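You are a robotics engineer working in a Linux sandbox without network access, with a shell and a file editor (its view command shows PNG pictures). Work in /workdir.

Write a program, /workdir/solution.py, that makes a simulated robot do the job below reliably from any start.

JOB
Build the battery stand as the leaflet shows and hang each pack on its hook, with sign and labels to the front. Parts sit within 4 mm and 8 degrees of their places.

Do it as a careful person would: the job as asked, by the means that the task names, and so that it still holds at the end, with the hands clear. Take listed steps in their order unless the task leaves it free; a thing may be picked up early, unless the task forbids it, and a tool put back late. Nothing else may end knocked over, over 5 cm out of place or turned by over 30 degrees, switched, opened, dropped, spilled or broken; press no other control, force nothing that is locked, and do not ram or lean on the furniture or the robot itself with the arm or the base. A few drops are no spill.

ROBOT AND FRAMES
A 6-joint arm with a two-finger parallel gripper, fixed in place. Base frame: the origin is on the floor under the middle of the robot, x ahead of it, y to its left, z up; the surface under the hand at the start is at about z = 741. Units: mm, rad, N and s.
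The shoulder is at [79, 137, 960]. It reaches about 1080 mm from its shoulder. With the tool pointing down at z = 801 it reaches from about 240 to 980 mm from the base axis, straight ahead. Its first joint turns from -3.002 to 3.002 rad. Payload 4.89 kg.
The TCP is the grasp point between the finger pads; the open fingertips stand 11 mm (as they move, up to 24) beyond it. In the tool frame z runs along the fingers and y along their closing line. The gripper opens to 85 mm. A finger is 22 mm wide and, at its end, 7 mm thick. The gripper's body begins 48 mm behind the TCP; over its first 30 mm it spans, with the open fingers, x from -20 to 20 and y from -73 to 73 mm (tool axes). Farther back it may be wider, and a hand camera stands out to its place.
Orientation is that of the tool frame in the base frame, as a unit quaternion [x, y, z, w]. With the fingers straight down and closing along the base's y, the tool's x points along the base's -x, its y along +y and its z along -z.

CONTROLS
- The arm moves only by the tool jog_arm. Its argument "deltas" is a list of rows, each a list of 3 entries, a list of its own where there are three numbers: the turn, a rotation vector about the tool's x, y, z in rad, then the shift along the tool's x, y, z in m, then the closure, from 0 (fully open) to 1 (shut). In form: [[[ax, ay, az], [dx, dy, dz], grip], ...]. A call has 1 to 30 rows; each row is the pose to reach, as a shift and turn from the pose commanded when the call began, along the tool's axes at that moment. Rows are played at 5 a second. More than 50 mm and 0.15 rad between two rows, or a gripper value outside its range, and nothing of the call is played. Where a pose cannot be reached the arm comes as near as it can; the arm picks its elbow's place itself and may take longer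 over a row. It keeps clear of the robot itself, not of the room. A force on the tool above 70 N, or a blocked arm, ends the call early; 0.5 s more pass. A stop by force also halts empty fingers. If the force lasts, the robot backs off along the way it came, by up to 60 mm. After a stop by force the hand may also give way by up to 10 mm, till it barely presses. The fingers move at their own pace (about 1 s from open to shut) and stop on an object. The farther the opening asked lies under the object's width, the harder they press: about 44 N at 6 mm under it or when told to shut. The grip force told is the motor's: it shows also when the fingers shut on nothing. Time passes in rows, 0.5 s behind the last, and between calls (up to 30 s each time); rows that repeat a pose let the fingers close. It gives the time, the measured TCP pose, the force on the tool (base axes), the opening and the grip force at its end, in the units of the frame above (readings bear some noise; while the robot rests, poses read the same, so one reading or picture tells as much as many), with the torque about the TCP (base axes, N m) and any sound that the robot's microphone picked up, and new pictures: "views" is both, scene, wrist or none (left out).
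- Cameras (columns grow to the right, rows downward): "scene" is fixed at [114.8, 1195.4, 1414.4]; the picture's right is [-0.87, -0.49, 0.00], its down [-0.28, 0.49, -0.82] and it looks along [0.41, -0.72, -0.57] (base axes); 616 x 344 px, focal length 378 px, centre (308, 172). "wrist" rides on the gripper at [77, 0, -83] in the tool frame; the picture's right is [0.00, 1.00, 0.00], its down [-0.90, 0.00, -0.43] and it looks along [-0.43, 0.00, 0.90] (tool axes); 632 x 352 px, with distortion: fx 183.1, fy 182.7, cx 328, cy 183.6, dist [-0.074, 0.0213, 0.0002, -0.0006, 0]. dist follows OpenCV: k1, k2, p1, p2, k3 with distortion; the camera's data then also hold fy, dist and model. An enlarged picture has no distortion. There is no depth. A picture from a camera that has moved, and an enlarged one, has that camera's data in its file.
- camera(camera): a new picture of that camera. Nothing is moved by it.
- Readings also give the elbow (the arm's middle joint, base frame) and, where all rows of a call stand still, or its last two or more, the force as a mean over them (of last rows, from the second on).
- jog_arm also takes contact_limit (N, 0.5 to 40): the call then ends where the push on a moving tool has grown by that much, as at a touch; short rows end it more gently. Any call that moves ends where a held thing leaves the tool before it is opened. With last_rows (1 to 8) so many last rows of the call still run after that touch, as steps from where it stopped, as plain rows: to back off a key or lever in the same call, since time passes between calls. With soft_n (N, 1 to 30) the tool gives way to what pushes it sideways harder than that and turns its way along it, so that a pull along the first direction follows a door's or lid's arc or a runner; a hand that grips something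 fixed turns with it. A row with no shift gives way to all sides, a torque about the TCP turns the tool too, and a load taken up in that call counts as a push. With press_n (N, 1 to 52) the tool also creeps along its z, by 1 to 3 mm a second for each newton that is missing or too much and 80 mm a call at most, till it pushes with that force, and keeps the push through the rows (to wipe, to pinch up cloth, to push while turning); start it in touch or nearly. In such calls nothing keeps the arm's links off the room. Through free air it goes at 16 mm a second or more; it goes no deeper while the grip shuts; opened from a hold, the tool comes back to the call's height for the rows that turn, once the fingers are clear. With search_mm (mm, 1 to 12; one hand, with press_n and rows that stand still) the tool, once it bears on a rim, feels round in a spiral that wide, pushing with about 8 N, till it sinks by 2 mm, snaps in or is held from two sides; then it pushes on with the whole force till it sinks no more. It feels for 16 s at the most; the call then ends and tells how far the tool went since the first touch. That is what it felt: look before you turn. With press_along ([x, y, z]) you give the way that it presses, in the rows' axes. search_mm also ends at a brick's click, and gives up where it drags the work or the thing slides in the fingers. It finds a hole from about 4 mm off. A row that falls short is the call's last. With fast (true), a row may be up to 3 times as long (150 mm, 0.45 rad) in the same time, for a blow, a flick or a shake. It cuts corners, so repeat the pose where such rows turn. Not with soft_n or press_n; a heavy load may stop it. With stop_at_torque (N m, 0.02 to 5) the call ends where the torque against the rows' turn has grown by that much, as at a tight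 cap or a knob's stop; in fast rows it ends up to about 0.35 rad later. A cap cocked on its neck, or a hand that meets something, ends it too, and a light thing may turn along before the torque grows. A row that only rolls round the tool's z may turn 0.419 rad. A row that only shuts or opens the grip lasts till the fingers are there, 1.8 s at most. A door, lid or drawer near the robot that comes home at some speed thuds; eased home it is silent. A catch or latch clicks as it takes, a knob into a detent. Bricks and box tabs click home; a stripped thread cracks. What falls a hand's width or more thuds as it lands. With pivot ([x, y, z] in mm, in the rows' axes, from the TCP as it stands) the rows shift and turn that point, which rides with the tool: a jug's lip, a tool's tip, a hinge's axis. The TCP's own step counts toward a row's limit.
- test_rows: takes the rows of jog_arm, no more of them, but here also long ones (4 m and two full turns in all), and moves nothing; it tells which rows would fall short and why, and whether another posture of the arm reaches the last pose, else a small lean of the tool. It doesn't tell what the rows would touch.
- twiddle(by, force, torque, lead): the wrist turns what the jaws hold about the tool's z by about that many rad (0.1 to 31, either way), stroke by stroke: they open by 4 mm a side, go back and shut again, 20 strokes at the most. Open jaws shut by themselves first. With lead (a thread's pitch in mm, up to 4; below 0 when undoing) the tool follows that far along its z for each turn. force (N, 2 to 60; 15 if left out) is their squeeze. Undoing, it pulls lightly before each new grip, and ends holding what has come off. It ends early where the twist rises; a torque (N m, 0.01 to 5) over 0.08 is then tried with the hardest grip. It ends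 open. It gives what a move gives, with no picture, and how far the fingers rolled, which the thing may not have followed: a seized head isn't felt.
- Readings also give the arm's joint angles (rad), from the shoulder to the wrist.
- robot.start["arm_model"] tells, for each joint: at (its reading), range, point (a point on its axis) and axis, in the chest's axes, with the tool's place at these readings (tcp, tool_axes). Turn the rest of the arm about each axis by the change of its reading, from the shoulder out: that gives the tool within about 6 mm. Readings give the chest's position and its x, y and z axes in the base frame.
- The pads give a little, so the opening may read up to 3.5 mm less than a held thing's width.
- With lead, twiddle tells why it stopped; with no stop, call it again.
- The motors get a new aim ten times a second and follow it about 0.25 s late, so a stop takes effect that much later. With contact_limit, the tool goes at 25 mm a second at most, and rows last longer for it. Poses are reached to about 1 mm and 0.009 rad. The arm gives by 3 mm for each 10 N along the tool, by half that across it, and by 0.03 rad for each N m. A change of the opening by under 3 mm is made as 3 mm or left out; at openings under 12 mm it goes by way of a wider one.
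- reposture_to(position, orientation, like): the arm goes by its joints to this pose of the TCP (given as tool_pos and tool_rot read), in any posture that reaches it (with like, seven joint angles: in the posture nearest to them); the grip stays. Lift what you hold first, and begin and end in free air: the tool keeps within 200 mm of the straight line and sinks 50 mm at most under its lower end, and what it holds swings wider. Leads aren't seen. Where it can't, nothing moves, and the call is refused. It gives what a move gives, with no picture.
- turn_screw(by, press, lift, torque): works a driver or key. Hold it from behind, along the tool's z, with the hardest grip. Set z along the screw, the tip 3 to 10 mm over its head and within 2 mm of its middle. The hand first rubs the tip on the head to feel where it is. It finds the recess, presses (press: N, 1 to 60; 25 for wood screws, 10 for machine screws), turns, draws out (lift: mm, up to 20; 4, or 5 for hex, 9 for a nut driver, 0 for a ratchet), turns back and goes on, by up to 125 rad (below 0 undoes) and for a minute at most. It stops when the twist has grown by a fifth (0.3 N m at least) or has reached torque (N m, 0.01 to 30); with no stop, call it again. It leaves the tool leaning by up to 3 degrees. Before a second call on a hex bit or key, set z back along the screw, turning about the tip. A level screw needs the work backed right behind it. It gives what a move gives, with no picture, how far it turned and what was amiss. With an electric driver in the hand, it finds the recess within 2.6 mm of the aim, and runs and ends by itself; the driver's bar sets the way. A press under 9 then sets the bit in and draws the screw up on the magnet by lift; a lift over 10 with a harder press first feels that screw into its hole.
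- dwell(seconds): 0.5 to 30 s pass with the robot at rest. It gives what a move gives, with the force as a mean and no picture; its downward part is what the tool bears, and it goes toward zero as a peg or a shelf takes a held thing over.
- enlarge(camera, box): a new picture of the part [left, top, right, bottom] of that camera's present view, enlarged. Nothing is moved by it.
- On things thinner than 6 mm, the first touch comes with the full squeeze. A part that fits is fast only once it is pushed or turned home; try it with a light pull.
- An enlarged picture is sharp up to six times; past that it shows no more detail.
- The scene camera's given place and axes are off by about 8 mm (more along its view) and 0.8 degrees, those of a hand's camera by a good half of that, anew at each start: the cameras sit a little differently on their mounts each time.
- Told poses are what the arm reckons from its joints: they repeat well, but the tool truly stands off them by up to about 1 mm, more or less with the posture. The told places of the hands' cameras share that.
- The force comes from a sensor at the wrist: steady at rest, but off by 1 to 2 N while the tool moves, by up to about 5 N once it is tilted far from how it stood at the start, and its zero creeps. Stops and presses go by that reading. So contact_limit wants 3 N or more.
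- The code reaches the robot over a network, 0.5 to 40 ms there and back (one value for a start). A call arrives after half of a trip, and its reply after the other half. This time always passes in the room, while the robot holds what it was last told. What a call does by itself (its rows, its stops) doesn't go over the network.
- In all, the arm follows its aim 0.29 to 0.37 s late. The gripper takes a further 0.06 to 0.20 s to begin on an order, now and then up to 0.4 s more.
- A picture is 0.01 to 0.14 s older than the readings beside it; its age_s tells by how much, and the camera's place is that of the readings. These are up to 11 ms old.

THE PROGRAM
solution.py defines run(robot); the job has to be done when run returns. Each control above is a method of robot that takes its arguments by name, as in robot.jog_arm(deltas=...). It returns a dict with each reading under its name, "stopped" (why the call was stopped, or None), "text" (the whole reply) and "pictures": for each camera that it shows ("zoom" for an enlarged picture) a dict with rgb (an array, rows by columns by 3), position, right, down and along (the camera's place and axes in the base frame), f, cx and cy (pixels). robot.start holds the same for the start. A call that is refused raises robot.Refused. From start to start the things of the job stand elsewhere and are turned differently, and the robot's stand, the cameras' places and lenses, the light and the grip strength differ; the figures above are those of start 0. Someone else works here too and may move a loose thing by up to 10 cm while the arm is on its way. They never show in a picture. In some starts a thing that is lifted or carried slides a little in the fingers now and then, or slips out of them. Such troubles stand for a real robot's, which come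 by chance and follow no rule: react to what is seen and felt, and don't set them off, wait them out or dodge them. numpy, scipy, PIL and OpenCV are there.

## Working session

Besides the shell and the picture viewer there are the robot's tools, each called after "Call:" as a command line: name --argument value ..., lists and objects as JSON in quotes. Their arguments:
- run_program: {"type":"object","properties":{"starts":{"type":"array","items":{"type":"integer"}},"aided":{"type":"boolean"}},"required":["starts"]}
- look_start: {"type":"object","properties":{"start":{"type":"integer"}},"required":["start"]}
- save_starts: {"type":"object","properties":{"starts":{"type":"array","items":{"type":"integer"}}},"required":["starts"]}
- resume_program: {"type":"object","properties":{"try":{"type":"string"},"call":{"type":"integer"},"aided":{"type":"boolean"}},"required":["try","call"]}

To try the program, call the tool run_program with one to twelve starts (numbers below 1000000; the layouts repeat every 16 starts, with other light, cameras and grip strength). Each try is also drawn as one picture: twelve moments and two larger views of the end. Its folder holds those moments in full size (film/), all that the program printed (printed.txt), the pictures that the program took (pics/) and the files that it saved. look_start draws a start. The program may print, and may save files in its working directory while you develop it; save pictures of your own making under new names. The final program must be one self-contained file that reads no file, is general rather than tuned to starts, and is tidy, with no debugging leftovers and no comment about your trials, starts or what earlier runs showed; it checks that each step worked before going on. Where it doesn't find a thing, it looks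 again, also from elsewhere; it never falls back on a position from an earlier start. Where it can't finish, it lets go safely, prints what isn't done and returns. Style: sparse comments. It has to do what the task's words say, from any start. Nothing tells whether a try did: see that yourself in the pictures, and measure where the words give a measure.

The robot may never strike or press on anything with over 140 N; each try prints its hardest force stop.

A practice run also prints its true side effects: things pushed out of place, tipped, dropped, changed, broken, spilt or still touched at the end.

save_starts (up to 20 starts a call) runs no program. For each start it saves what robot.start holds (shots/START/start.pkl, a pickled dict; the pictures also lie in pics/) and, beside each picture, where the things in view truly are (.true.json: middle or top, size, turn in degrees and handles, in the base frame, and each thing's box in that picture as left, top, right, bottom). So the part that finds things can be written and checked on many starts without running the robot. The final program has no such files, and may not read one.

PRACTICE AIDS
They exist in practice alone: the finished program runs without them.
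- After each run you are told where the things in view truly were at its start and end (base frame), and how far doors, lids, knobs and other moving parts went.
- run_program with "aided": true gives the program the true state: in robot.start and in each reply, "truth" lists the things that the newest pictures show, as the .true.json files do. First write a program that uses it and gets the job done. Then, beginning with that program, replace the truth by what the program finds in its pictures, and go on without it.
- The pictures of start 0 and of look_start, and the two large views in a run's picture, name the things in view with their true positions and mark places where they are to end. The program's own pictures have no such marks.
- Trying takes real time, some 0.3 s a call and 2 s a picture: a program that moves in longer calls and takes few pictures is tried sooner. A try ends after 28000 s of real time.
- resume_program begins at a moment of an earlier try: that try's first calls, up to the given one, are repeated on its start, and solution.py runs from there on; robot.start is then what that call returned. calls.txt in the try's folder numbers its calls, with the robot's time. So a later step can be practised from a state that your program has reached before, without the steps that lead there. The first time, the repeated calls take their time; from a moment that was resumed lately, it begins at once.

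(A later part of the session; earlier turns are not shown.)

```bash
cd /workdir && cat src/g_survey.py src/h_handler.py
```

```text
class Surveyor(Observer):
    """Finds the foot, the boards and the cameras' true poses before the work begins."""

    def lookout(self, bearing):
        self.go(hand(np.r_[self.chain.points[0, :2], 1110] + 490 * direction(bearing, 90 * DEG), bearing, 10 * DEG))

    def panorama(self, bearing):
        self.lookout(bearing)
        return self.look(ring(self.floor(self.chain.points[0] + 620 * direction(bearing, 90 * DEG)), 450))

    def sight_fingers(self):
        """Sets the hand's camera by how it sees the open fingers."""
        fingers, mount = Part("fingers", OPEN_FINGERS, self.tool), self.mounts["wrist"]
        points = OPEN_FINGERS.points
        groups = [points] + [points[s * points[:, 1] > 30] for s in SIDES]
        sightings = [(fingers, self.look(fingers.world(group), margin=16)) for group in groups]
        fits = []
        for y, z in itertools.product((-4, 4), range(-12, 13, 6)):
            mount.T = shift(0, y, z)
            fit(sightings[:1], {mount: leeway(4, 3, 3, 0.5, 0.5, 0.5)})
            fits.append((fit(sightings, {mount: leeway(1, 1, 1, 0.3, 0.3, 0.3)}), mount.T))
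        mount.T = best_of(fits)[1]
        return sightings

    def spot_foot(self):
        first = self.chain.bearing(self.tool[:3, 3])
        for bearing in (first, 0, 0.6, -0.6, 1.2, -1.2):
            shot = self.panorama(bearing)
            foot = self.spot(Part("foot", FOOT, scale=0.96), FOOT, [shot], self.floor(self.tool[:3, 3]), 700, 14)
            if foot:
                return foot
        raise Trouble("the foot is nowhere to be seen")

    def spot_board(self, shape, foot, shots):
        boxes = [box.moved(pose(spot)) for _, kind, spot in RACKS[shape] for box in kind.boxes]
        looks = Shape(shape.boxes + boxes, least=0.33, level=True)
        for offsets in ((), (-50, 50), (-15, 15)):
            shots += [self.panorama(self.chain.bearing(foot.centre) + offset * DEG) for offset in offsets]
            board = self.spot(Part("board", shape, scale=foot.scale), looks, shots, foot.T[:3, 3], 550, 2)
            if board:
                return board
        raise Trouble("a parts board is nowhere to be seen")

    def spot_leaflet(self, board, shots):
        """Looks for the leaflet's easel behind a board's pose."""
        leaflet = Part("leaflet", LEAFLET)
        for _ in range(2):
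            fits = [self.match(leaflet, board @ shift(x, 213), shots, leeway(12, 10, 0.5, 0, 0, 2))
                    for x in range(-120, 121, 40)]
            score, leaflet.T = best_of(fits)
            if score > LEAFLET.least:
                return leaflet
            shots = shots + [self.panorama(self.chain.bearing(board[:3, 3]))]
        raise Trouble("the leaflet is nowhere to be seen")

    def calibrate(self, foot, fingers, shots):
        """Fits the foot and the hand's camera to each other, in views from all round."""
        mount, sightings = self.mounts["wrist"], [(foot, shot) for shot in shots]
        fit(sightings, {foot: leeway(3, 3, 3, 0, 0, 1, 0.005), mount: leeway(0.5, 0.5, 0.3, 0.4, 0.4, 0.1)})
        fit(fingers * 6 + sightings,
            {foot: leeway(1, 1, 1, 0, 0, 0.5, 0.005), mount: leeway(0.7, 0.7, 0.5, 0.3, 0.3, 0.1)})
        self.table.T = shift(z=foot.T[2, 3])
        if min(self.match(foot, foot.T, [shot], 0.2 * slack(FOOT), False)[0] for shot in shots) < FOOT.least:
            raise Trouble("the views of the foot don't agree")

    def circle(self, foot):
        """Pictures of the foot with the hand turned three ways."""
        bearing = self.chain.bearing(foot.centre)
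        for yaw, tilt in ((-85, 5), (0, 30), (85, 5)):
            poses = (hand(foot.centre, bearing + share * yaw * DEG, tilt * DEG)
                     @ pose(-CAMERA[:3, 3] - distance * direction(np.pi, 10 * DEG))
                     for share in (1, 0.7, 0.4) for distance in (300, 350, 400))
            things, load = self.things(), self.load()
            self.go(next((T for T in poses if self.clearance(T, things, load) > 25), self.aim))
            yield self.look(foot.corners, margin=20)

    def survey(self):
        """Returns the foot; the other parts go into the model where their boards should hold them."""
        self.parts = [part for part in self.parts if part.shape in (TABLE, PEDESTAL)]
        self.lookout(self.chain.bearing(self.tool[:3, 3]))
        fingers = self.sight_fingers()
        foot = self.spot_foot()
        self.parts.append(foot)
        shots, close = [], []
        for offset in (-28, 0, 28):
            shots.append(self.panorama(self.chain.bearing(foot.centre) + offset * DEG))
            close.append(self.look(foot.corners, margin=45))
        again = self.spot(foot, FOOT, close, self.floor(foot.centre), 150, 14)
        if not again:
            raise Trouble("the foot is not where it seemed to be")
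        foot.T, foot.scale = again.T, again.scale
        self.calibrate(foot, fingers, close)
        boards = {}
        for shape in RACKS:
            boards[shape] = self.spot_board(shape, foot, shots)
            self.parts.append(boards[shape])
        a, b = (board.T for board in boards.values())
        line = (b - a)[:3, 3] * np.sign((b - a)[:3, 3] @ a[:3, 0])
        self.parts.append(Part("wall", WALL, upright((a + b)[:3, 3] / 2, heading(line))))
        self.parts.append(self.spot_leaflet(upright(a[:3, 3], heading(line)), shots))
        self.calibrate(foot, fingers, close + list(self.circle(foot)))
        for board in boards.values():
            board.scale = foot.scale
            T = pose(self.floor(board.T[:3, 3]), board.T[:3, :3])
            board.T = self.match(board, T, shots, 2 * slack(board.shape))[1]
        self.sight_scene([foot, *boards.values()])
        for shape, board in boards.items():
            board.shape = shape
            self.parts += [Part(name, kind, board.at(*spot), foot.scale, board) for name, kind, spot in RACKS[shape]]
        self.sort_packs(shots)
        return foot

    def sight_scene(self, parts):
        """Sets the fixed camera by how it sees these parts."""
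        mount = self.mounts["scene"]
        wide = self.look(np.vstack([part.corners for part in parts]), "scene", 50)
        fit([(part, wide) for part in parts], {mount: leeway(6, 6, 12, 0.7, 0.7, 0.7)})
        fit([(part, self.look(part.corners, "scene", 20)) for part in parts], {mount: leeway(2, 2, 4, 0.1, 0.1, 0.2)})

    def sort_packs(self, shots):
        """Tells by their colours which pack stands in which pocket."""
        packs = [part for part in self.parts if part.shape in PACKS.values()]

        def likeness(pack, T):
            seen = [colours(pack.placed(T), Box(18, (-1.5, -1.5), (25, 88)), shot, Solids()) for shot in shots]
            return sum(np.median(tint(rgb, pack.shape.paints[0])) for rgb in seen if rgb is not None)

        order = max(itertools.permutations(pack.T for pack in packs), key=lambda poses: sum(map(likeness, packs, poses)))
        for pack, T in zip(packs, order):
            pack.T = T


# ---------------------------------------------------------------- handling

# The part's pose (for a twin, maybe turned round), the tool's pose in it, and the pinch.
Grip = collections.namedtuple("Grip", "T tool axis width spot")


class Handler(Surveyor):
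    """Grips parts, carries them and puts them down."""
    PAD = np.array(list(itertools.product(range(-10, 11, 4), SIDES, (-2, -3.5, -5, -7, -9, -12, -16, -20))))

    def __init__(self, robot):
        super().__init__(robot)
        self.failed_grips = []

    def grips(self, part, start, goal, pinches):
        """Rows of cost, grip and the pose that the fingers tip the part into, if they come at a cant."""
        starts = [start, start @ FLIP] if part.shape.twin else [start]
        for (rank, (axis, width, spot)), angle, side in itertools.product(enumerate(pinches), range(48), SIDES):
            y, spot = side * np.eye(3)[axis], np.array(spot) * part.scale
            z = turn(y * angle * 7.5 * DEG)[:3, (axis + 1) % 3]
            G = pose(spot, np.c_[np.cross(y, z), y, z]) @ shift(z=-fingertip(width))
            for T, cant in itertools.product(starts, (0,) if part.base else (0, -13, 13)):
                tipped = T @ pose(spot) @ turn(G[:3, 0] * cant * DEG) @ pose(-spot)
                a, b = lean(tipped @ G), lean(goal @ G)
                if a < 65 * DEG and b < 95 * DEG:
                    blind = max(0, spot[0] * G[0, 0])
                    failures = self.failures_near(tipped @ G) + self.failures_near(goal @ G)
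                    cost = a * a + b * b + 0.05 * rank + 0.016 * blind + 0.03 * abs(cant) + 0.7 * failures
                    yield cost, Grip(T, G, y, width * part.scale, spot), tipped

    def plan(self, part, start, goal, pinches):
        """The best grip for taking the part from start to goal, or None."""
        things, best, chosen = self.things(part), np.inf, None
        for cost, grip, tipped in sorted(self.grips(part, start, goal, pinches), key=lambda row: row[0]):
            if cost >= best:
                break
            G, touch = self.deepest(part, grip.tool, grip.width, (tipped, goal), things)
            if touch < 4:
                continue
            stops = (tipped, goal, shift(z=70) @ tipped, shift(z=70) @ goal @ shift(y=-55))
            joints = [self.chain.joints(T @ G) for T in stops]
            if all(q is not None for q in joints):
                a, b = joints[0][5], joints[1][5]
                cost += 0.02 * (abs(a) + abs(b) + abs(a - b)) + max(abs(a), abs(b), 2.7) - 2.7 + 8 / touch
                if cost < best:
                    best, chosen = cost, grip._replace(tool=inv(grip.T) @ tipped @ G)
        return chosen

    def failures_near(self, T):
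        return sum(norm((T - F)[:3, 3]) < 30 and norm(turn_of(inv(F) @ T)) < 20 * DEG for F in self.failed_grips)

    def deepest(self, part, G, width, places, things):
        """The grip, pushed on as far as there is room at all places, and how much of a pad then touches."""
        body = part.shape.solids.moved(np.eye(4), part.scale)
        if any(gripper(width + 14).moved(T @ G @ shift(z=-11)).gap(things, 2) < 1 for T in places):
            return G, 0
        bulk = gripper(width) + sum((gripper(width + 14).moved(shift(z=-z)) for z in (0, 25, 50, 70)), Solids())
        for depth in np.arange(10, -12, -1.5):
            H = G @ shift(z=depth)
            if (gripper(width + 2).moved(H).gap(body, 2) > 0.5
                    and all(bulk.moved(T @ H).gap(things, 2) > 1 for T in places)):
                if min(self.clearance(T @ H, things, Solids()) for T in places) < 8:
                    break
                pads = self.PAD * (1, width / 2 - 0.3, 1) + Z * fingertip(width)
                return H, body.contain(apply(H, pads)).sum() / 2
        return G, 0

    def take(self, part, grip):
        """Closes the fingers on the part."""
        part.T, G, width = grip.T, grip.tool, grip.width
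        self.grip(width + 14)
        self.go(part.T @ G @ shift(z=-70))
        if not self.confirm(part):
            self.grip(85)
            self.relocate(part)
            if norm(part.corners - part.placed(grip.T).corners).max() > 5:
                raise Trouble(f"the {part.name} has moved")
            self.grip(width + 14)
            self.go(part.T @ G @ shift(z=-70))
        T = part.T @ G
        self.failed_grips.append(T)
        self.move(T @ shift(z=-55))
        if not self.move(T @ shift(z=-2), 5, contact_limit=8):
            self.settle(T, 15 * Z)
        elif norm((T - self.tool)[:3, 3]) > 5:
            raise Trouble(f"something is in the way of the {part.name}")
        self.grip(0)
        self.play([self.aim] * 2)
        if not max(width - 3.5, 1) < self.width < width + 2.5:
            part.lost = True
            raise Trouble(f"the fingers missed the {part.name}")
        self.failed_grips.pop()
        hold = inv(self.tool) @ part.T
        pads = shift(z=fingertip(width) - 8)
        hold = pads @ turn(swing(hold[:3, :3] @ grip.axis, Y)) @ inv(pads) @ hold
        self.held, self.hold, part.base = part, shift(y=-apply(hold, grip.spot)[1]) @ hold, None

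    def lift(self):
        part, start = self.held, self.aim
        if self.move(shift(z=50) @ start, 5, contact_limit=15):
            self.failed_grips.append(start)
            self.move(start, 3, contact_limit=8)
            self.release()
            raise Trouble(f"the {part.name} is caught")

    def regauge(self):
        """Sees how the held part sits in the fingers now: as before, slid down, or turned between them."""
        part, scene, closing = self.held, self.mounts["scene"], self.tool[:3, 1]
        shots = [self.look(part.corners, camera, 20) for camera in self.mounts]
        for shot in shots:
            shot.cover = self.bulk()
        across = unit(np.cross(Z, closing))
        down = np.cross(across, closing)
        pads = inv(part.T) @ pose(apply(self.tool, Z * (fingertip(self.width) - 10)), np.c_[across, closing, down])
        straight, turned = leeway(0.3, 0.4, 0.7, 0.2, 0.25, 0.2, frame=pads), leeway(1, 0.4, 2, 0.2, 5, 0.2, frame=pads)
        cases = ([(slide, straight, 0.02 * (slide != 0)) for slide in range(-6, 31, 2)]
                 + [(slide, turned, 0.045) for slide in (0, 6, 14, 22)] + [(0, 0.4 * turned, 0.02)])
        fits, others, calibrated = [], self.screens(part), scene.T
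        for slide, room, handicap in cases:
            guess = part.placed(pose(slide * down) @ part.T)
            score = fit([(guess, shot) for shot in shots], {guess: room, scene: leeway(1, 1)}, others, trust=0.2)
            fits.append((score - handicap, guess.T))
            scene.T = calibrated
        part.T = best_of(fits)[1]
        self.hold = inv(self.tool) @ part.T

    def lower(self, height):
        """Lowers the held part until it bears on something; returns how far above the height that is."""
        for limit in (5, 9):
            way = max(self.held.T[2, 3] - height, 0)
            steps = np.r_[np.arange(1.5, min(way, 8), 1.5), np.arange(9, way - 1, 3), way + np.arange(7)]
            stopped = self.play([shift(z=-z) @ self.aim for z in steps], contact_limit=limit)
            left = self.held.T[2, 3] - height
            if not stopped or left < 2.5 or way - left < 9:
                break
        return left

    def release(self):
        """Lets go, backs off and opens the hand."""
        self.held = None
        if self.closure == 1:
            self.grip(self.width + 12)
        self.play([self.aim @ shift(z=-z) for z in (0, 5, 15, 30, 50, 70, 70)])
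        self.grip(85)

    def rests(self, part, facing):
        """Poses in which the part can lie on a free spot of the table, the most upright first."""
        anchors = [p.world((0, y, 0)) for p in self.parts if p.shape in (FOOT, *RACKS) for y in (-50, 150)]
        spots = np.array([self.floor(a + share * (b - a))
                          for a, b in itertools.combinations(anchors, 2) for share in (0.3, 0.5, 0.7)])
        room = np.minimum(self.things(part, self.table).distances(spots).min(axis=0), 130)
        spots = spots[np.argsort(0.1 * norm(spots[:, :2]) - room)[:3]]
        for Q, spot in itertools.product(QUARTER_TURNS, spots):
            corners = part.placed(Q).solids.corners()
            low = corners[:, 2].min()
            if 12 * np.ptp(corners[corners[:, 2] < low + 0.5, :2], axis=0).min() > np.ptp(corners[:, 2]):
                yield upright(spot - low * Z, heading(facing[:3, 0])) @ Q

    def put_down(self, rest):
        self.go(shift(z=35) @ rest @ inv(self.hold))
        self.regauge()
        self.move(shift(z=15) @ rest @ inv(self.hold), 5, contact_limit=5)
        self.lower(rest[2, 3])
        self.release()

    def put_aside(self):
        """Puts the held part down on the table, in any way that the grip allows."""
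        things = self.things()
        for rest in self.rests(self.held, self.held.T):
            T = rest @ inv(self.hold)
            if self.clearance(T, things, gripper(self.width + 12)) > 0 and self.route(shift(z=35) @ T):
                return self.put_down(rest)
        raise Trouble(f"there is nowhere to put the {self.held.name}")

    def restage(self, part, goal, pinches):
        """Lays a part that can't be taken straight to its goal so that it lies better."""
        options = []
        for rest in self.rests(part, goal):
            grip = self.plan(part, part.T, rest, part.shape.pinches)
            if grip and self.plan(part, rest, goal, pinches):
                options.insert(0, (grip, rest))
                break
            if grip:
                options.append((grip, rest))
        if not options:
            raise Trouble(f"the fingers can't get at the {part.name}")
        grip, rest = options[0]
        self.take(part, grip)
        self.lift()
        self.put_down(rest)
```

```bash
cd /workdir && cat src/i_builder.py dev/log.py dev/ed.py dev/lib.py dev/odd.sh dev/span.sh
```

```text
# ---------------------------------------------------------------- building

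class Step:
    """A part, the parts that carry it, and its place on them as a function of their present poses.

    depth: how far it is lowered into them; a pack, which is threaded on, has none."""

    def __init__(self, part, supports, place, depth=0):
        self.part, self.supports, self.place, self.depth = part, supports, place, depth * part.scale
        self.pinches = part.shape.pinches if depth else part.shape.pinches[:2]
        self.checked, self.tries = False, 0

    def sits(self, mm, degrees):
        part, goal = self.part, self.place()
        turns = [norm(turn_of(inv(T) @ part.T)) for T in ([goal, goal @ FLIP] if part.shape.twin else [goal])]
        return not part.lost and norm(part.centre - part.placed(goal).centre) < mm and min(turns) < degrees * DEG


def leaflet(foot, parts):
    """The steps in the leaflet's order: posts, cross bar, hooks, packs, sign."""
    posts, (bar,), hooks, (sign,) = ([p for p in parts if p.shape is shape] for shape in (POST, BAR, HOOK, SIGN))
    packs = [next(p for p in parts if p.shape is shape) for shape in PACKS.values()]

    def facing(at, line):
        return upright(at, heading(line * np.sign(line @ foot.T[:3, 0])))

    def in_forks(z):
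        a, b = (post.world((0, 0, 170)) for post in posts)
        return facing((a + b) / 2, b - a) @ shift(z=(z - 170) * foot.scale)

    def on_bar(x):
        return facing(bar.world((0, 0, 22)), bar.T[:3, 0]) @ pose(np.array([x, 0, -20]) * foot.scale)

    def on_peg(hook, spot=PEG[-1] - 3 * Z):
        return facing(hook.world(spot), hook.T[:3, 0]) @ pose(-HOLE * foot.scale)

    sockets = sorted((-100, 100), key=lambda x: -norm(foot.world((x, 30, 0)) - sign.centre))
    place = functools.partial
    return ([Step(post, [foot], place(foot.at, x, 30, 12), 38) for post, x in zip(posts, sockets)]
            + [Step(bar, posts, place(in_forks, 137), 38)]
            + [Step(hook, [bar], place(on_bar, x), 20) for hook, x in zip(hooks, HOOK_PLACES.values())]
            + [Step(pack, [hook], place(on_peg, hook)) for pack, hook in zip(packs, hooks)]
            + [Step(sign, posts, place(in_forks, 159), 16)])


class Builder(Handler):
    """Works through the leaflet, checking each step and doing it again where need be."""
    TRIES = 8
    OFFSETS = [(0, 0), (0, 1), (0, -1), (1, 0), (-1, 0), (1, 1.5), (-1, -1.5), (-1, 1.5), (1, -1.5)]

    def __init__(self, robot):
        super().__init__(robot)
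        self.foot, self.steps = None, []

    def pending(self):
        return [step for step in self.steps if not (step.checked and step.sits(12, 20))]

    def pull_out(self, step):
        """Lifts the held part, or draws it off the peg that it hangs on."""
        if step.depth or step.supports[0].solids.distances(step.part.world([HOLE])).min() > 6:
            return self.lift()
        for spot in PEG[2::-1]:
            self.move(step.place(spot) @ inv(self.hold), 3, contact_limit=6)

    def approach(self, step):
        """Brings the held part near its place, and makes sure of how both stand."""
        stops = [shift(z=step.depth + 30)] if step.depth else [shift(0, -55, 120), shift(0, -55, 7)]
        for stop in stops:
            self.go(step.place() @ stop @ inv(self.hold))
            eye = (self.tool @ CAMERA)[:3, 3]
            if not self.confirm(min(step.supports, key=lambda part: norm(part.centre - eye))):
                self.relocate(*step.supports)
                if self.pending()[0] is not step:
                    raise Trouble("the stand has come apart")
                self.go(step.place() @ stop @ inv(self.hold))
        self.regauge()

    def insert(self, step, x, y):
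        """Lowers the held part into its supports; returns whether it went home."""
        goal = step.place() @ shift(1.2 * x, 1.2 * y)
        T = shift(z=step.depth + 3) @ goal @ inv(self.hold)
        self.move(shift(z=12) @ T, 10)
        if not self.move(T, 3, contact_limit=5):
            self.settle(T, self.hold[:3, 3])
            left = self.lower(goal[2, 3])
            if left < 3:
                return True
            if left < step.depth - 6:
                self.regauge()
                if step.sits(5 if step.tries < 2 else step.depth, 4):
                    return True
        self.move(shift(z=T[2, 3] + 25 - self.aim[2, 3]) @ self.aim, 5)
        return False

    def hang(self, step, x, z):
        """Threads the held pack onto its peg; returns whether the peg then bears it."""
        poses = [step.place(spot) @ shift(3 * x, 0, 3 * z) @ inv(self.hold) for spot in PEG]
        hole, along = apply(self.hold, HOLE * self.held.scale), step.place()[:3, 1]
        way_back = [self.aim]
        self.move(poses[0], 5)
        free = self.weigh()
        for T in poses:
            if self.move(T, 3, contact_limit=4) or abs((self.weigh() - free) @ along) > 2:
                break
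            self.settle(T, hole)
            way_back.insert(0, T)
        else:
            for _ in range(8):
                self.play([shift(z=-1) @ self.aim])
                if (self.weigh() - free)[2] > 1.2:
                    return True
        for T in way_back:
            self.move(T, 3)
        return False

    def check(self, step):
        self.locate(*step.supports, step.part)
        step.checked = step.sits(4, 8)
        if step.checked:
            step.part.base = step.supports[0] if len(step.supports) == 1 else self.foot

    def perform(self, step):
        part = step.part
        if self.held and (self.held is not part or step.tries % 3 == 0):
            self.failed_grips.append(step.place() @ inv(self.hold))
            self.put_aside()
        self.locate(*step.supports)
        if self.pending()[0] is not step:
            raise Trouble("the stand has come apart")
        if not self.held:
            self.locate(part)
            if step.sits(4, 8):
                return self.check(step)
            grip = self.plan(part, part.T, step.place(), step.pinches)
            if not grip:
                return self.restage(part, step.place(), step.pinches)
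            self.take(part, grip)
            self.pull_out(step)
        self.approach(step)
        for offset in self.OFFSETS[:1 + 4 * step.tries]:
            if self.clearance(step.place() @ inv(self.hold), self.things(), gripper(self.width), 0.1) < -1:
                self.put_aside()
                raise Trouble(f"the {part.name} has turned in the fingers")
            if (self.insert if step.depth else self.hang)(step, *offset):
                self.release()
                part.T, part.base = step.place(), self.foot
                return self.check(step)
            self.regauge()
        raise Trouble(f"the {part.name} won't go into its place")

    def inspect(self):
        """Looks at every part of the finished stand."""
        self.locate(self.foot, *(step.part for step in self.steps))
        for step in self.steps:
            if not step.sits(4, 8):
                self.check(step)

    def build(self):
        for attempt in range(3):
            try:
                self.foot = self.survey()
                break
            except Trouble as trouble:
                if attempt == 2:
                    raise
                print(f"Looking again: {trouble}.")
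        self.steps = leaflet(self.foot, self.parts)
        while self.pending():
            step = self.pending()[0]
            step.tries += 1
            if step.tries > self.TRIES:
                raise Trouble(f"the {step.part.name} could not be fitted")
            try:
                self.perform(step)
                if not self.pending():
                    self.inspect()
            except Trouble as trouble:
                print(f"Trying again: {trouble}.")
                if self.closure and not self.held:
                    self.release()

    def stand_clear(self):
        try:
            if self.held:
                self.put_aside()
            self.lookout(self.chain.bearing(self.tool[:3, 3]))
        except Trouble:
            self.release()


def run(robot):
    builder = Builder(robot)
    try:
        builder.build()
        print("The stand is built and the packs hang on their hooks.")
    except (Trouble, robot.Refused) as trouble:
        undone = ", ".join(step.part.name for step in builder.pending()) or "everything"
        print(f"Stopped: {trouble}. Not done: {undone}.")
    builder.stand_clear()


import pickle, time, traceback
np.set_printoptions(precision=1,suppress=True,linewidth=200)
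NAMES={'post':'forked post','cross bar':'cross bar','sign':'header sign','hook':'display hook','foot':'stand foot',**{c+' pack':'battery pack' for c in PACKS}}
def show(T): return f'{T[:3,3]}{turn_of(T)/DEG}'
def snap(p):
    n=p.name if p.name!='board' else ('fb' if p.shape.size[0]>260 else 'hb')
    return (n,p.T.copy(),p.scale,p.lost)
Plain=Builder
class Builder(Plain):
    def __init__(s,robot):
        super().__init__(robot); s.log=[]; s.events=[]; s.truth=robot.start.get('truth',[]); s.calls=0; s.last={}
        global ME; ME=s
        class Proxy:
            def __getattr__(_,k): return getattr(robot,k)
            def test_rows(_,**k):
                r=robot.test_rows(**k); s.calls+=1
                if 'body' in r['text']: s.say('BARRED',r['text'][-150:])
                return r
        s.robot=Proxy()
    def say(s,*a): print(f'[{s.calls}]',*a)
    def read(s,reply):
        super().read(reply); s.calls=getattr(s,'calls',0)+1; s.last=reply
        if reply['stopped'] and 'as much as was asked' not in reply['stopped']: s.say('STOPPED',reply['stopped'],s.force)
        for k in reply:
            if 'sound' in k or 'heard' in k: s.say('SOUND',k,reply[k])
    def zoom(s,camera,box,most=np.inf):
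        o=s.robot.enlarge(camera=camera,box=[float(v) for v in box]); pic=o['pictures']['zoom']; s.calls+=1
        cover=s.bulk()+(s.held.solids if s.held else Solids())
        x=Shot(pic,s.mounts[camera],cover,most); x.n=len(s.log); x.truth=s.truth=o.get('truth',[])
        s.log.append(dict(camera=camera,pic={k:v for k,v in pic.items() if k!='rgb'},most=most,cover=(cover.frames,cover.halves),truth=s.truth,tool=s.tool.copy(),width=s.width,angles=s.angles,call=s.calls))
        return x
    def err(s,p,shots=None):
        truth=[t for r in s.log[-(shots or 2):] for t in r['truth']]
        ts=[t for t in truth if t['name']==NAMES.get(p.name) or p.name=='board' and 'board' in t['name']]
        if not ts: return ''
        t=min(ts,key=lambda t:norm(p.centre-t['centre'])); e=(p.centre-t['centre'])@p.T[:3,:3]
        return f'ERR {e} yaw {wrap(2*(heading(p.T[:3,0])-t["yaw"]*DEG))/DEG/2:.1f} tilt {np.arccos(min(1,p.T[2,2]))/DEG:.1f}/{t["tilt"]}'+(' BIG' if norm(e)>2.5 else '')
    def event(s,kind,**kw):
        e=dict(kind=kind,first=len(s.log),parts=[snap(p) for p in s.parts],bases=[s.parts.index(p.base) if p.base else None for p in s.parts],mounts={k:m.T.copy() for k,m in s.mounts.items()},held=s.parts.index(s.held) if s.held else None,call=s.calls,tool=s.tool.copy(),width=s.width,**kw)
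        s.events.append(e); s.scores=[]; return e
    def match(s,part,T,shots,room,search=True,**kw):
        r=super().match(part,T,shots,room,search,**kw); getattr(s,'scores',[]).append((part,r[0])); return r
    def measure(s,*parts):
        e=s.event('measure',index=[s.parts.index(p) for p in parts]); T0=[p.T for p in parts]
        r=super().measure(*parts); e['shots']=[[x.n for x in p.shots] for p in parts]; e['after']=[p.T for p in parts]
        for p,T in zip(parts,T0):
            s.say('measure',p.name,'%.2f'%max(v for q,v in s.scores if q is p),'MISSING' if p in r else show(inv(T)@p.T),s.err(p,2*len(parts)),'mark %.2f'%markings(p,p.shots,s.screens(p)) if p.shape.marks else '')
        return r
    def confirm(s,p):
        e=s.event('confirm',index=s.parts.index(p),shots=[x.n for x in p.shots]); T=p.T; r=super().confirm(p); e['after']=p.T
        s.say('confirm',p.name,'%.2f'%s.scores[0][1],show(inv(T)@p.T) if r else 'FAILED',s.err(p)); return r
    def regauge(s):
        p=s.held; e=s.event('regauge',index=s.parts.index(p)); T=p.T; t=time.process_time(); super().regauge(); e['after']=p.T
        s.say('regauge',p.name,show(inv(T)@p.T),s.err(p),'w',s.width,s.last['gripper_force'],'%.1fs'%(time.process_time()-t))
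    def find(s,p):
        s.event('find',index=s.parts.index(p)); s.say('FIND',p.name,p.centre); super().find(p)
    def examine(s,p,lead):
        s.event('examine',index=s.parts.index(p),lead=lead.T); r=super().examine(p,lead)
        s.say('EXAMINE',p.name,lead.centre,'%.2f'%r[0],show(r[1]),s.err(p.placed(r[1]),3)); return r
    def spot(s,part,*a):
        s.event('spot'); r=super().spot(part,*a); s.say('spot',part.name,r and (r.centre,round(r.scale,3),s.err(r,9),'%.2f'%s.match(r,r.T,a[1],slack(r.shape),False)[0])); return r
    def sight_fingers(s):
        s.event('fingers'); r=super().sight_fingers(); m=s.mounts['wrist']; s.say('fingers',show(m.T),'%.2f'%fit(r,{m:leeway(.01)},search=False)); return r
    def calibrate(s,foot,fingers,shots):
        s.event('calibrate',shots=[x.n for x in shots])
        try: super().calibrate(foot,fingers,shots)
        finally: s.say('calibrate',show(s.mounts['wrist'].T),'%.4f'%foot.scale,[t['size'][0]/244 for t in s.truth if t['name']=='stand foot'][:1],s.err(foot),[round(float(v),2) for _,v in s.scores])
    def sight_scene(s,parts):
        s.event('scene'); super().sight_scene(parts); s.say('scene',show(s.mounts['scene'].T))
    def track(s,p):
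        s.event('track',index=s.parts.index(p)); T=p.T; super().track(p); s.say('TRACK',p.name,show(inv(T)@p.T),s.err(p,3))
    def take(s,part,g):
        s.say('take',part.name,show(g.tool),'lean %.0f'%(lean(g.T@g.tool)/DEG)); super().take(part,g); s.say('  took',s.width,s.last['gripper_force'],s.force)
    def lower(s,h):
        r=super().lower(h); s.say('  lower left %.1f'%r,s.force,s.last['moment'],'JAM' if r>3 else ''); return r
    def weigh(s):
        r=super().weigh(); s.weighs.append(r); return r
    weighs=[]
    def hang(s,step,x,z):
        s.weighs=[]; r=super().hang(step,x,z); s.say('  hang',x,z,r or 'MISSED',*[(w-s.weighs[0])@step.place()[:3,:3] for w in s.weighs[1:]]); return r
    def restage(s,p,*a): s.say('RESTAGE',p.name); super().restage(p,*a)
    def put_aside(s): s.say('ASIDE'); super().put_aside()
    def check(s,step):
        super().check(step); s.say('check',step.part.name,step.checked or 'OFF',(step.part.centre-step.part.placed(step.place()).centre)@s.foot.T[:3,:3])
    def perform(s,step):
        s.say('=====',step.part.name,step.tries,'t',s.last['clock']); super().perform(step)
    def inspect(s):
        s.say('===== inspect'); super().inspect()
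plain_run=run
def run(robot):
    try: plain_run(robot)
    except Exception: print('CRASH',traceback.format_exc())
    pickle.dump((ME.log,ME.events),open('data.pkl','wb'))
    print('\n'*3000)
def sub(f,a,b,n=1):
    f='/workdir/src/'+f if '/' not in f else f
    s=open(f).read(); assert s.count(a)>=1,(f,a); assert n==0 or s.count(a)==1,('many',f,a); open(f,'w').write(s.replace(a,b))
def between(f,a,b,new):
    f='/workdir/src/'+f if '/' not in f else f
    s=open(f).read(); i=s.index(a); j=s.index(b,i+1) if b else len(s); open(f,'w').write(s[:i]+new+s[j:])
import glob, pickle, sys, time, os
from PIL import Image
for _f in sorted(glob.glob('/workdir/src/*.py')): exec(compile(open(_f).read(),_f,'exec'))
np.set_printoptions(precision=2,suppress=True,linewidth=170)
def draw(shot,parts,others=(),k=1,crop=None):
    im=cv2.resize((255*(shot.rgb.clip(0,255)/255)**.75).astype(np.uint8),None,fx=k,fy=k,interpolation=cv2.INTER_CUBIC)
    for part in parts:
        e=Edges(part,shot,part.solids+(others or Solids())+shot.cover)
        if not e.count: continue
        e.measure(4); pl,m=e.nearest(np.zeros(e.count),1.)
        for p,w in zip(e.pixels,m):
            cv2.circle(im,tuple(np.rint(((p+.5)*k-.5)*16).astype(int)),12,(0,255,0) if w>.4 else (255,0,255),-1,cv2.LINE_AA,4)
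    return im
def tile(ims,cols,name='tmp/a.png',sc=1):
    h=max(i.shape[0] for i in ims); w=max(i.shape[1] for i in ims); rows=(len(ims)+cols-1)//cols
    M=np.zeros((h*rows,w*cols,3),np.uint8)
    for k,i in enumerate(ims): M[k//cols*h:k//cols*h+i.shape[0],k%cols*w:k%cols*w+i.shape[1]]=i
    if sc!=1: M=cv2.resize(M,None,fx=sc,fy=sc,interpolation=cv2.INTER_AREA)
    Image.fromarray(M).save('/workdir/'+name)
def show(T): return f'{T[:3,3]} {turn_of(T)/DEG}'
def merit(sights,others,width):
    tot=0;n=0
    for part,shot in sights:
        e=Edges(part,shot,part.solids+(others or Solids())+shot.cover)
        if e.count:
            e.measure(int(3*width+1)); tot+=e.nearest(np.zeros(e.count),width)[1]@e.weight; n+=e.weight.sum()
    return tot/max(n,1)
def tune(make,P,sets,refit,plan=((3,2.),(1.5,1.5),(.6,1.),(.4,1.))):
    def put(Q):
        sh=make(**Q)
        for sights,_ in sets:
            for part,_ in sights: part.shape=sh
    for span,width in plan:
        for k in P:
            xs=P[k]+np.linspace(-span,span,9); ys=[]
            for x in xs:
                put({**P,k:x}); ys.append(np.mean([merit(s,o,width) for s,o in sets]))
            P[k]=round(float(xs[np.argmax(ndimage.gaussian_filter1d(ys,.7,mode='nearest'))]),2)
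        put(P); r=refit()
    print(P,r)
    return P
def grid(im,u0,u1,v0,v1,k,st=5):
    im=np.ascontiguousarray(im); o=im.copy()
    for u in range(int(np.ceil(u0/st))*st,int(u1),st):
        x=int((u-u0)*k); cv2.line(o,(x,0),(x,9999),(255,0,0) if u%(2*st) else (0,0,255),1)
        if u%(2*st)==0: cv2.putText(im,str(u),(x+2,12),0,.4,(0,0,0),1)
    for v in range(int(np.ceil(v0/st))*st,int(v1),st):
        y=int((v1-v)*k); cv2.line(o,(0,y),(9999,y),(255,0,0) if v%(2*st) else (0,0,255),1)
        if v%(2*st)==0: cv2.putText(im,str(v),(2,y-2),0,.4,(0,0,0),1)
    return cv2.addWeighted(im,.7,o,.3,0)
def ortho(shot,O,U,V,u0,u1,v0,v1,k,st=5):
    u,v=np.meshgrid(np.arange(u0,u1,1/k),np.arange(v1,v0,-1/k))
    im=shot.sample(shot.project(O+u[...,None]*U+v[...,None]*V)).astype(np.uint8)
    return grid(im,u0,u1,v0,v1,k,st)
SH={'table':TABLE,'pedestal':PEDESTAL,'foot':FOOT,'sign':SIGN,'cross bar':BAR,'bar':BAR,'post':POST,'hook':HOOK,'fb':FRAME_BOARD,'hb':HOOK_BOARD,'leaflet':LEAFLET,'wall':WALL,**{c+' pack':PACKS[c] for c in PACKS}}
NAMES={'post':'forked post','cross bar':'cross bar','sign':'header sign','hook':'display hook','foot':'stand foot','fb':'frame parts board','hb':'hook and battery board',**{c+' pack':'battery pack' for c in PACKS}}
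def load_old(f):
    L=pickle.load(open(f,'rb'))
    for r in L:
        m=Mount(); m.T=r['mount']; r['shot']=Shot(r['pic'],m,Solids(*r['cover']),r['most']); ps=[]
        for n,k,T,sc,lost in r['parts']:
            p=Part(n,PACKS[k] if k else SH[n],T,sc); p.lost=lost; p.key=k; ps.append(p)
        r['parts']=ps
    return L
SETS=[f for f in sorted(glob.glob('/workdir/runs/01[12]_*/data.pkl')) if os.path.getsize(f)>1e5]
class Run:
    def __init__(s,d):
        s.d=d=d if d.startswith('/') else '/workdir/runs/'+d; s.name=d.split('/')[-1].replace('_start','/')
        s.log,s.events=pickle.load(open(d+'/data.pkl','rb')); s.files=sorted(glob.glob(d+'/pics/*_zoom.png'),key=lambda f:int(f.split('/')[-1].split('_')[0]))
    def rgb(s,n):
        r=s.log[n]
        return cv2.imdecode(r['jpg'],1) if 'jpg' in r else np.array(Image.open(s.files[n]).convert('RGB'))
    def shot(s,n,mounts):
        r=s.log[n]; x=Shot({**r['pic'],'rgb':s.rgb(n)},mounts[r['camera']],Solids(*r['cover']),r['most']); x.truth=r['truth']; x.n=n; return x
    def state(s,e):
        B=Builder.__new__(Builder); B.parts=[]
        for n,T,sc,lost in e['parts']:
            p=Part(n,SH[n],T,sc); p.lost=lost; B.parts.append(p)
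            if n=='leaflet' and s.name<'015':
                t=[t for r in s.log for t in r['truth'] if 'leaf' in t['name']][0]; p.T=upright(np.r_[t['centre'][:2],t['foot_top_z'][0]],t['yaw']*DEG)
        B.chain=Chain(pickle.load(open('/workdir/shots/%d/start.pkl'%(int(s.name.split('/')[1])%16),'rb'))); B.failed_grips=[]; B.robot=type('R',(),dict(test_rows=lambda **k:dict(text=''))); B.table=B.parts[0]; B.mounts={}
        for k,T in e['mounts'].items(): B.mounts[k]=Mount(); B.mounts[k].T=T
        r=s.log[min(e['first'],len(s.log)-1)]; B.tool=e.get('tool',r['tool']); B.width=e.get('width',r['width']); B.aim=B.tool
        for p,b in zip(B.parts,e.get('bases',[])): p.base=None if b is None else B.parts[b]
        B.held=None if e['held'] is None else B.parts[e['held']]
        if B.held: B.hold=inv(B.tool)@B.held.T
        B.shot=lambda n:s.shot(n,B.mounts); it=itertools.count(e['first'])
        B.look=lambda *a,**k:B.shot(next(it)); B.view=B.go=lambda *a,**k:None; B.tour=lambda p,az,*a,**k:az
        return B
    def kind(s,*k): return [e for e in s.events if e['kind'] in k]
def runs(pat): return [Run(os.path.dirname(f)) for p in pat.split(',') for f in sorted(glob.glob(f'/workdir/runs/{p}*/data.pkl'.replace('/*/','/')))]
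def true_of(p,shots):
    ts=[t for x in shots for t in x.truth if t['name']==NAMES[p.name]]
    return min(ts,key=lambda t:norm(p.centre-t['centre'])) if ts else None
def label(im,t):
    im=np.ascontiguousarray(im); cv2.putText(im,t,(3,14),0,.45,(0,0,0),3); cv2.putText(im,t,(3,14),0,.45,(255,255,0),1); return im
def fitto(im,w,h):
    k=min(w/im.shape[1],h/im.shape[0]); return cv2.resize(im,None,fx=k,fy=k,interpolation=cv2.INTER_AREA if k<1 else cv2.INTER_CUBIC)
def gaps(B,T,load,skip=()):
    q=B.chain.joints(T,-.1)
    if q is None: return None
    return q,[(p.name,round(float(g),1)) for p in B.parts if p is not B.held and p not in skip and (g:=load.moved(T).gap(p.solids))<10],[(p.name,round(float(g),1)) for p in B.parts if p is not B.held and (g:=B.chain.links(q).gap(p.solids))<20]
def steps_of(B): return leaflet(next(p for p in B.parts if p.name=='foot'),B.parts)
#!/bin/bash
# usage: odd.sh run [lines]
grep -v '^$' /workdir/runs/$1/printed.txt | sed 's/  */ /g; s/ yaw [-0-9.]*//' | cut -c1-150 | grep -E 'FAILED|MISSING|Trying|Looking|FIND|TRACK|BARRED|EXAM|Stopped|RESTAGE|ASIDE|JAM|MISSED|OFF|CRASH|STOPPED|SOUND|Error|built' | head -${2:-14}
#!/bin/bash
# usage: span.sh run from to
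grep -v '^$' /workdir/runs/$1/printed.txt | sed 's/  */ /g; s/\[ /[/g' | awk -v a=$2 -v b=$3 '{if(match($0,/^\[[0-9]+\]/)) n=substr($0,2,RLENGTH-2)+0; if(n>=a&&n<=b) print}' | cut -c1-175
```

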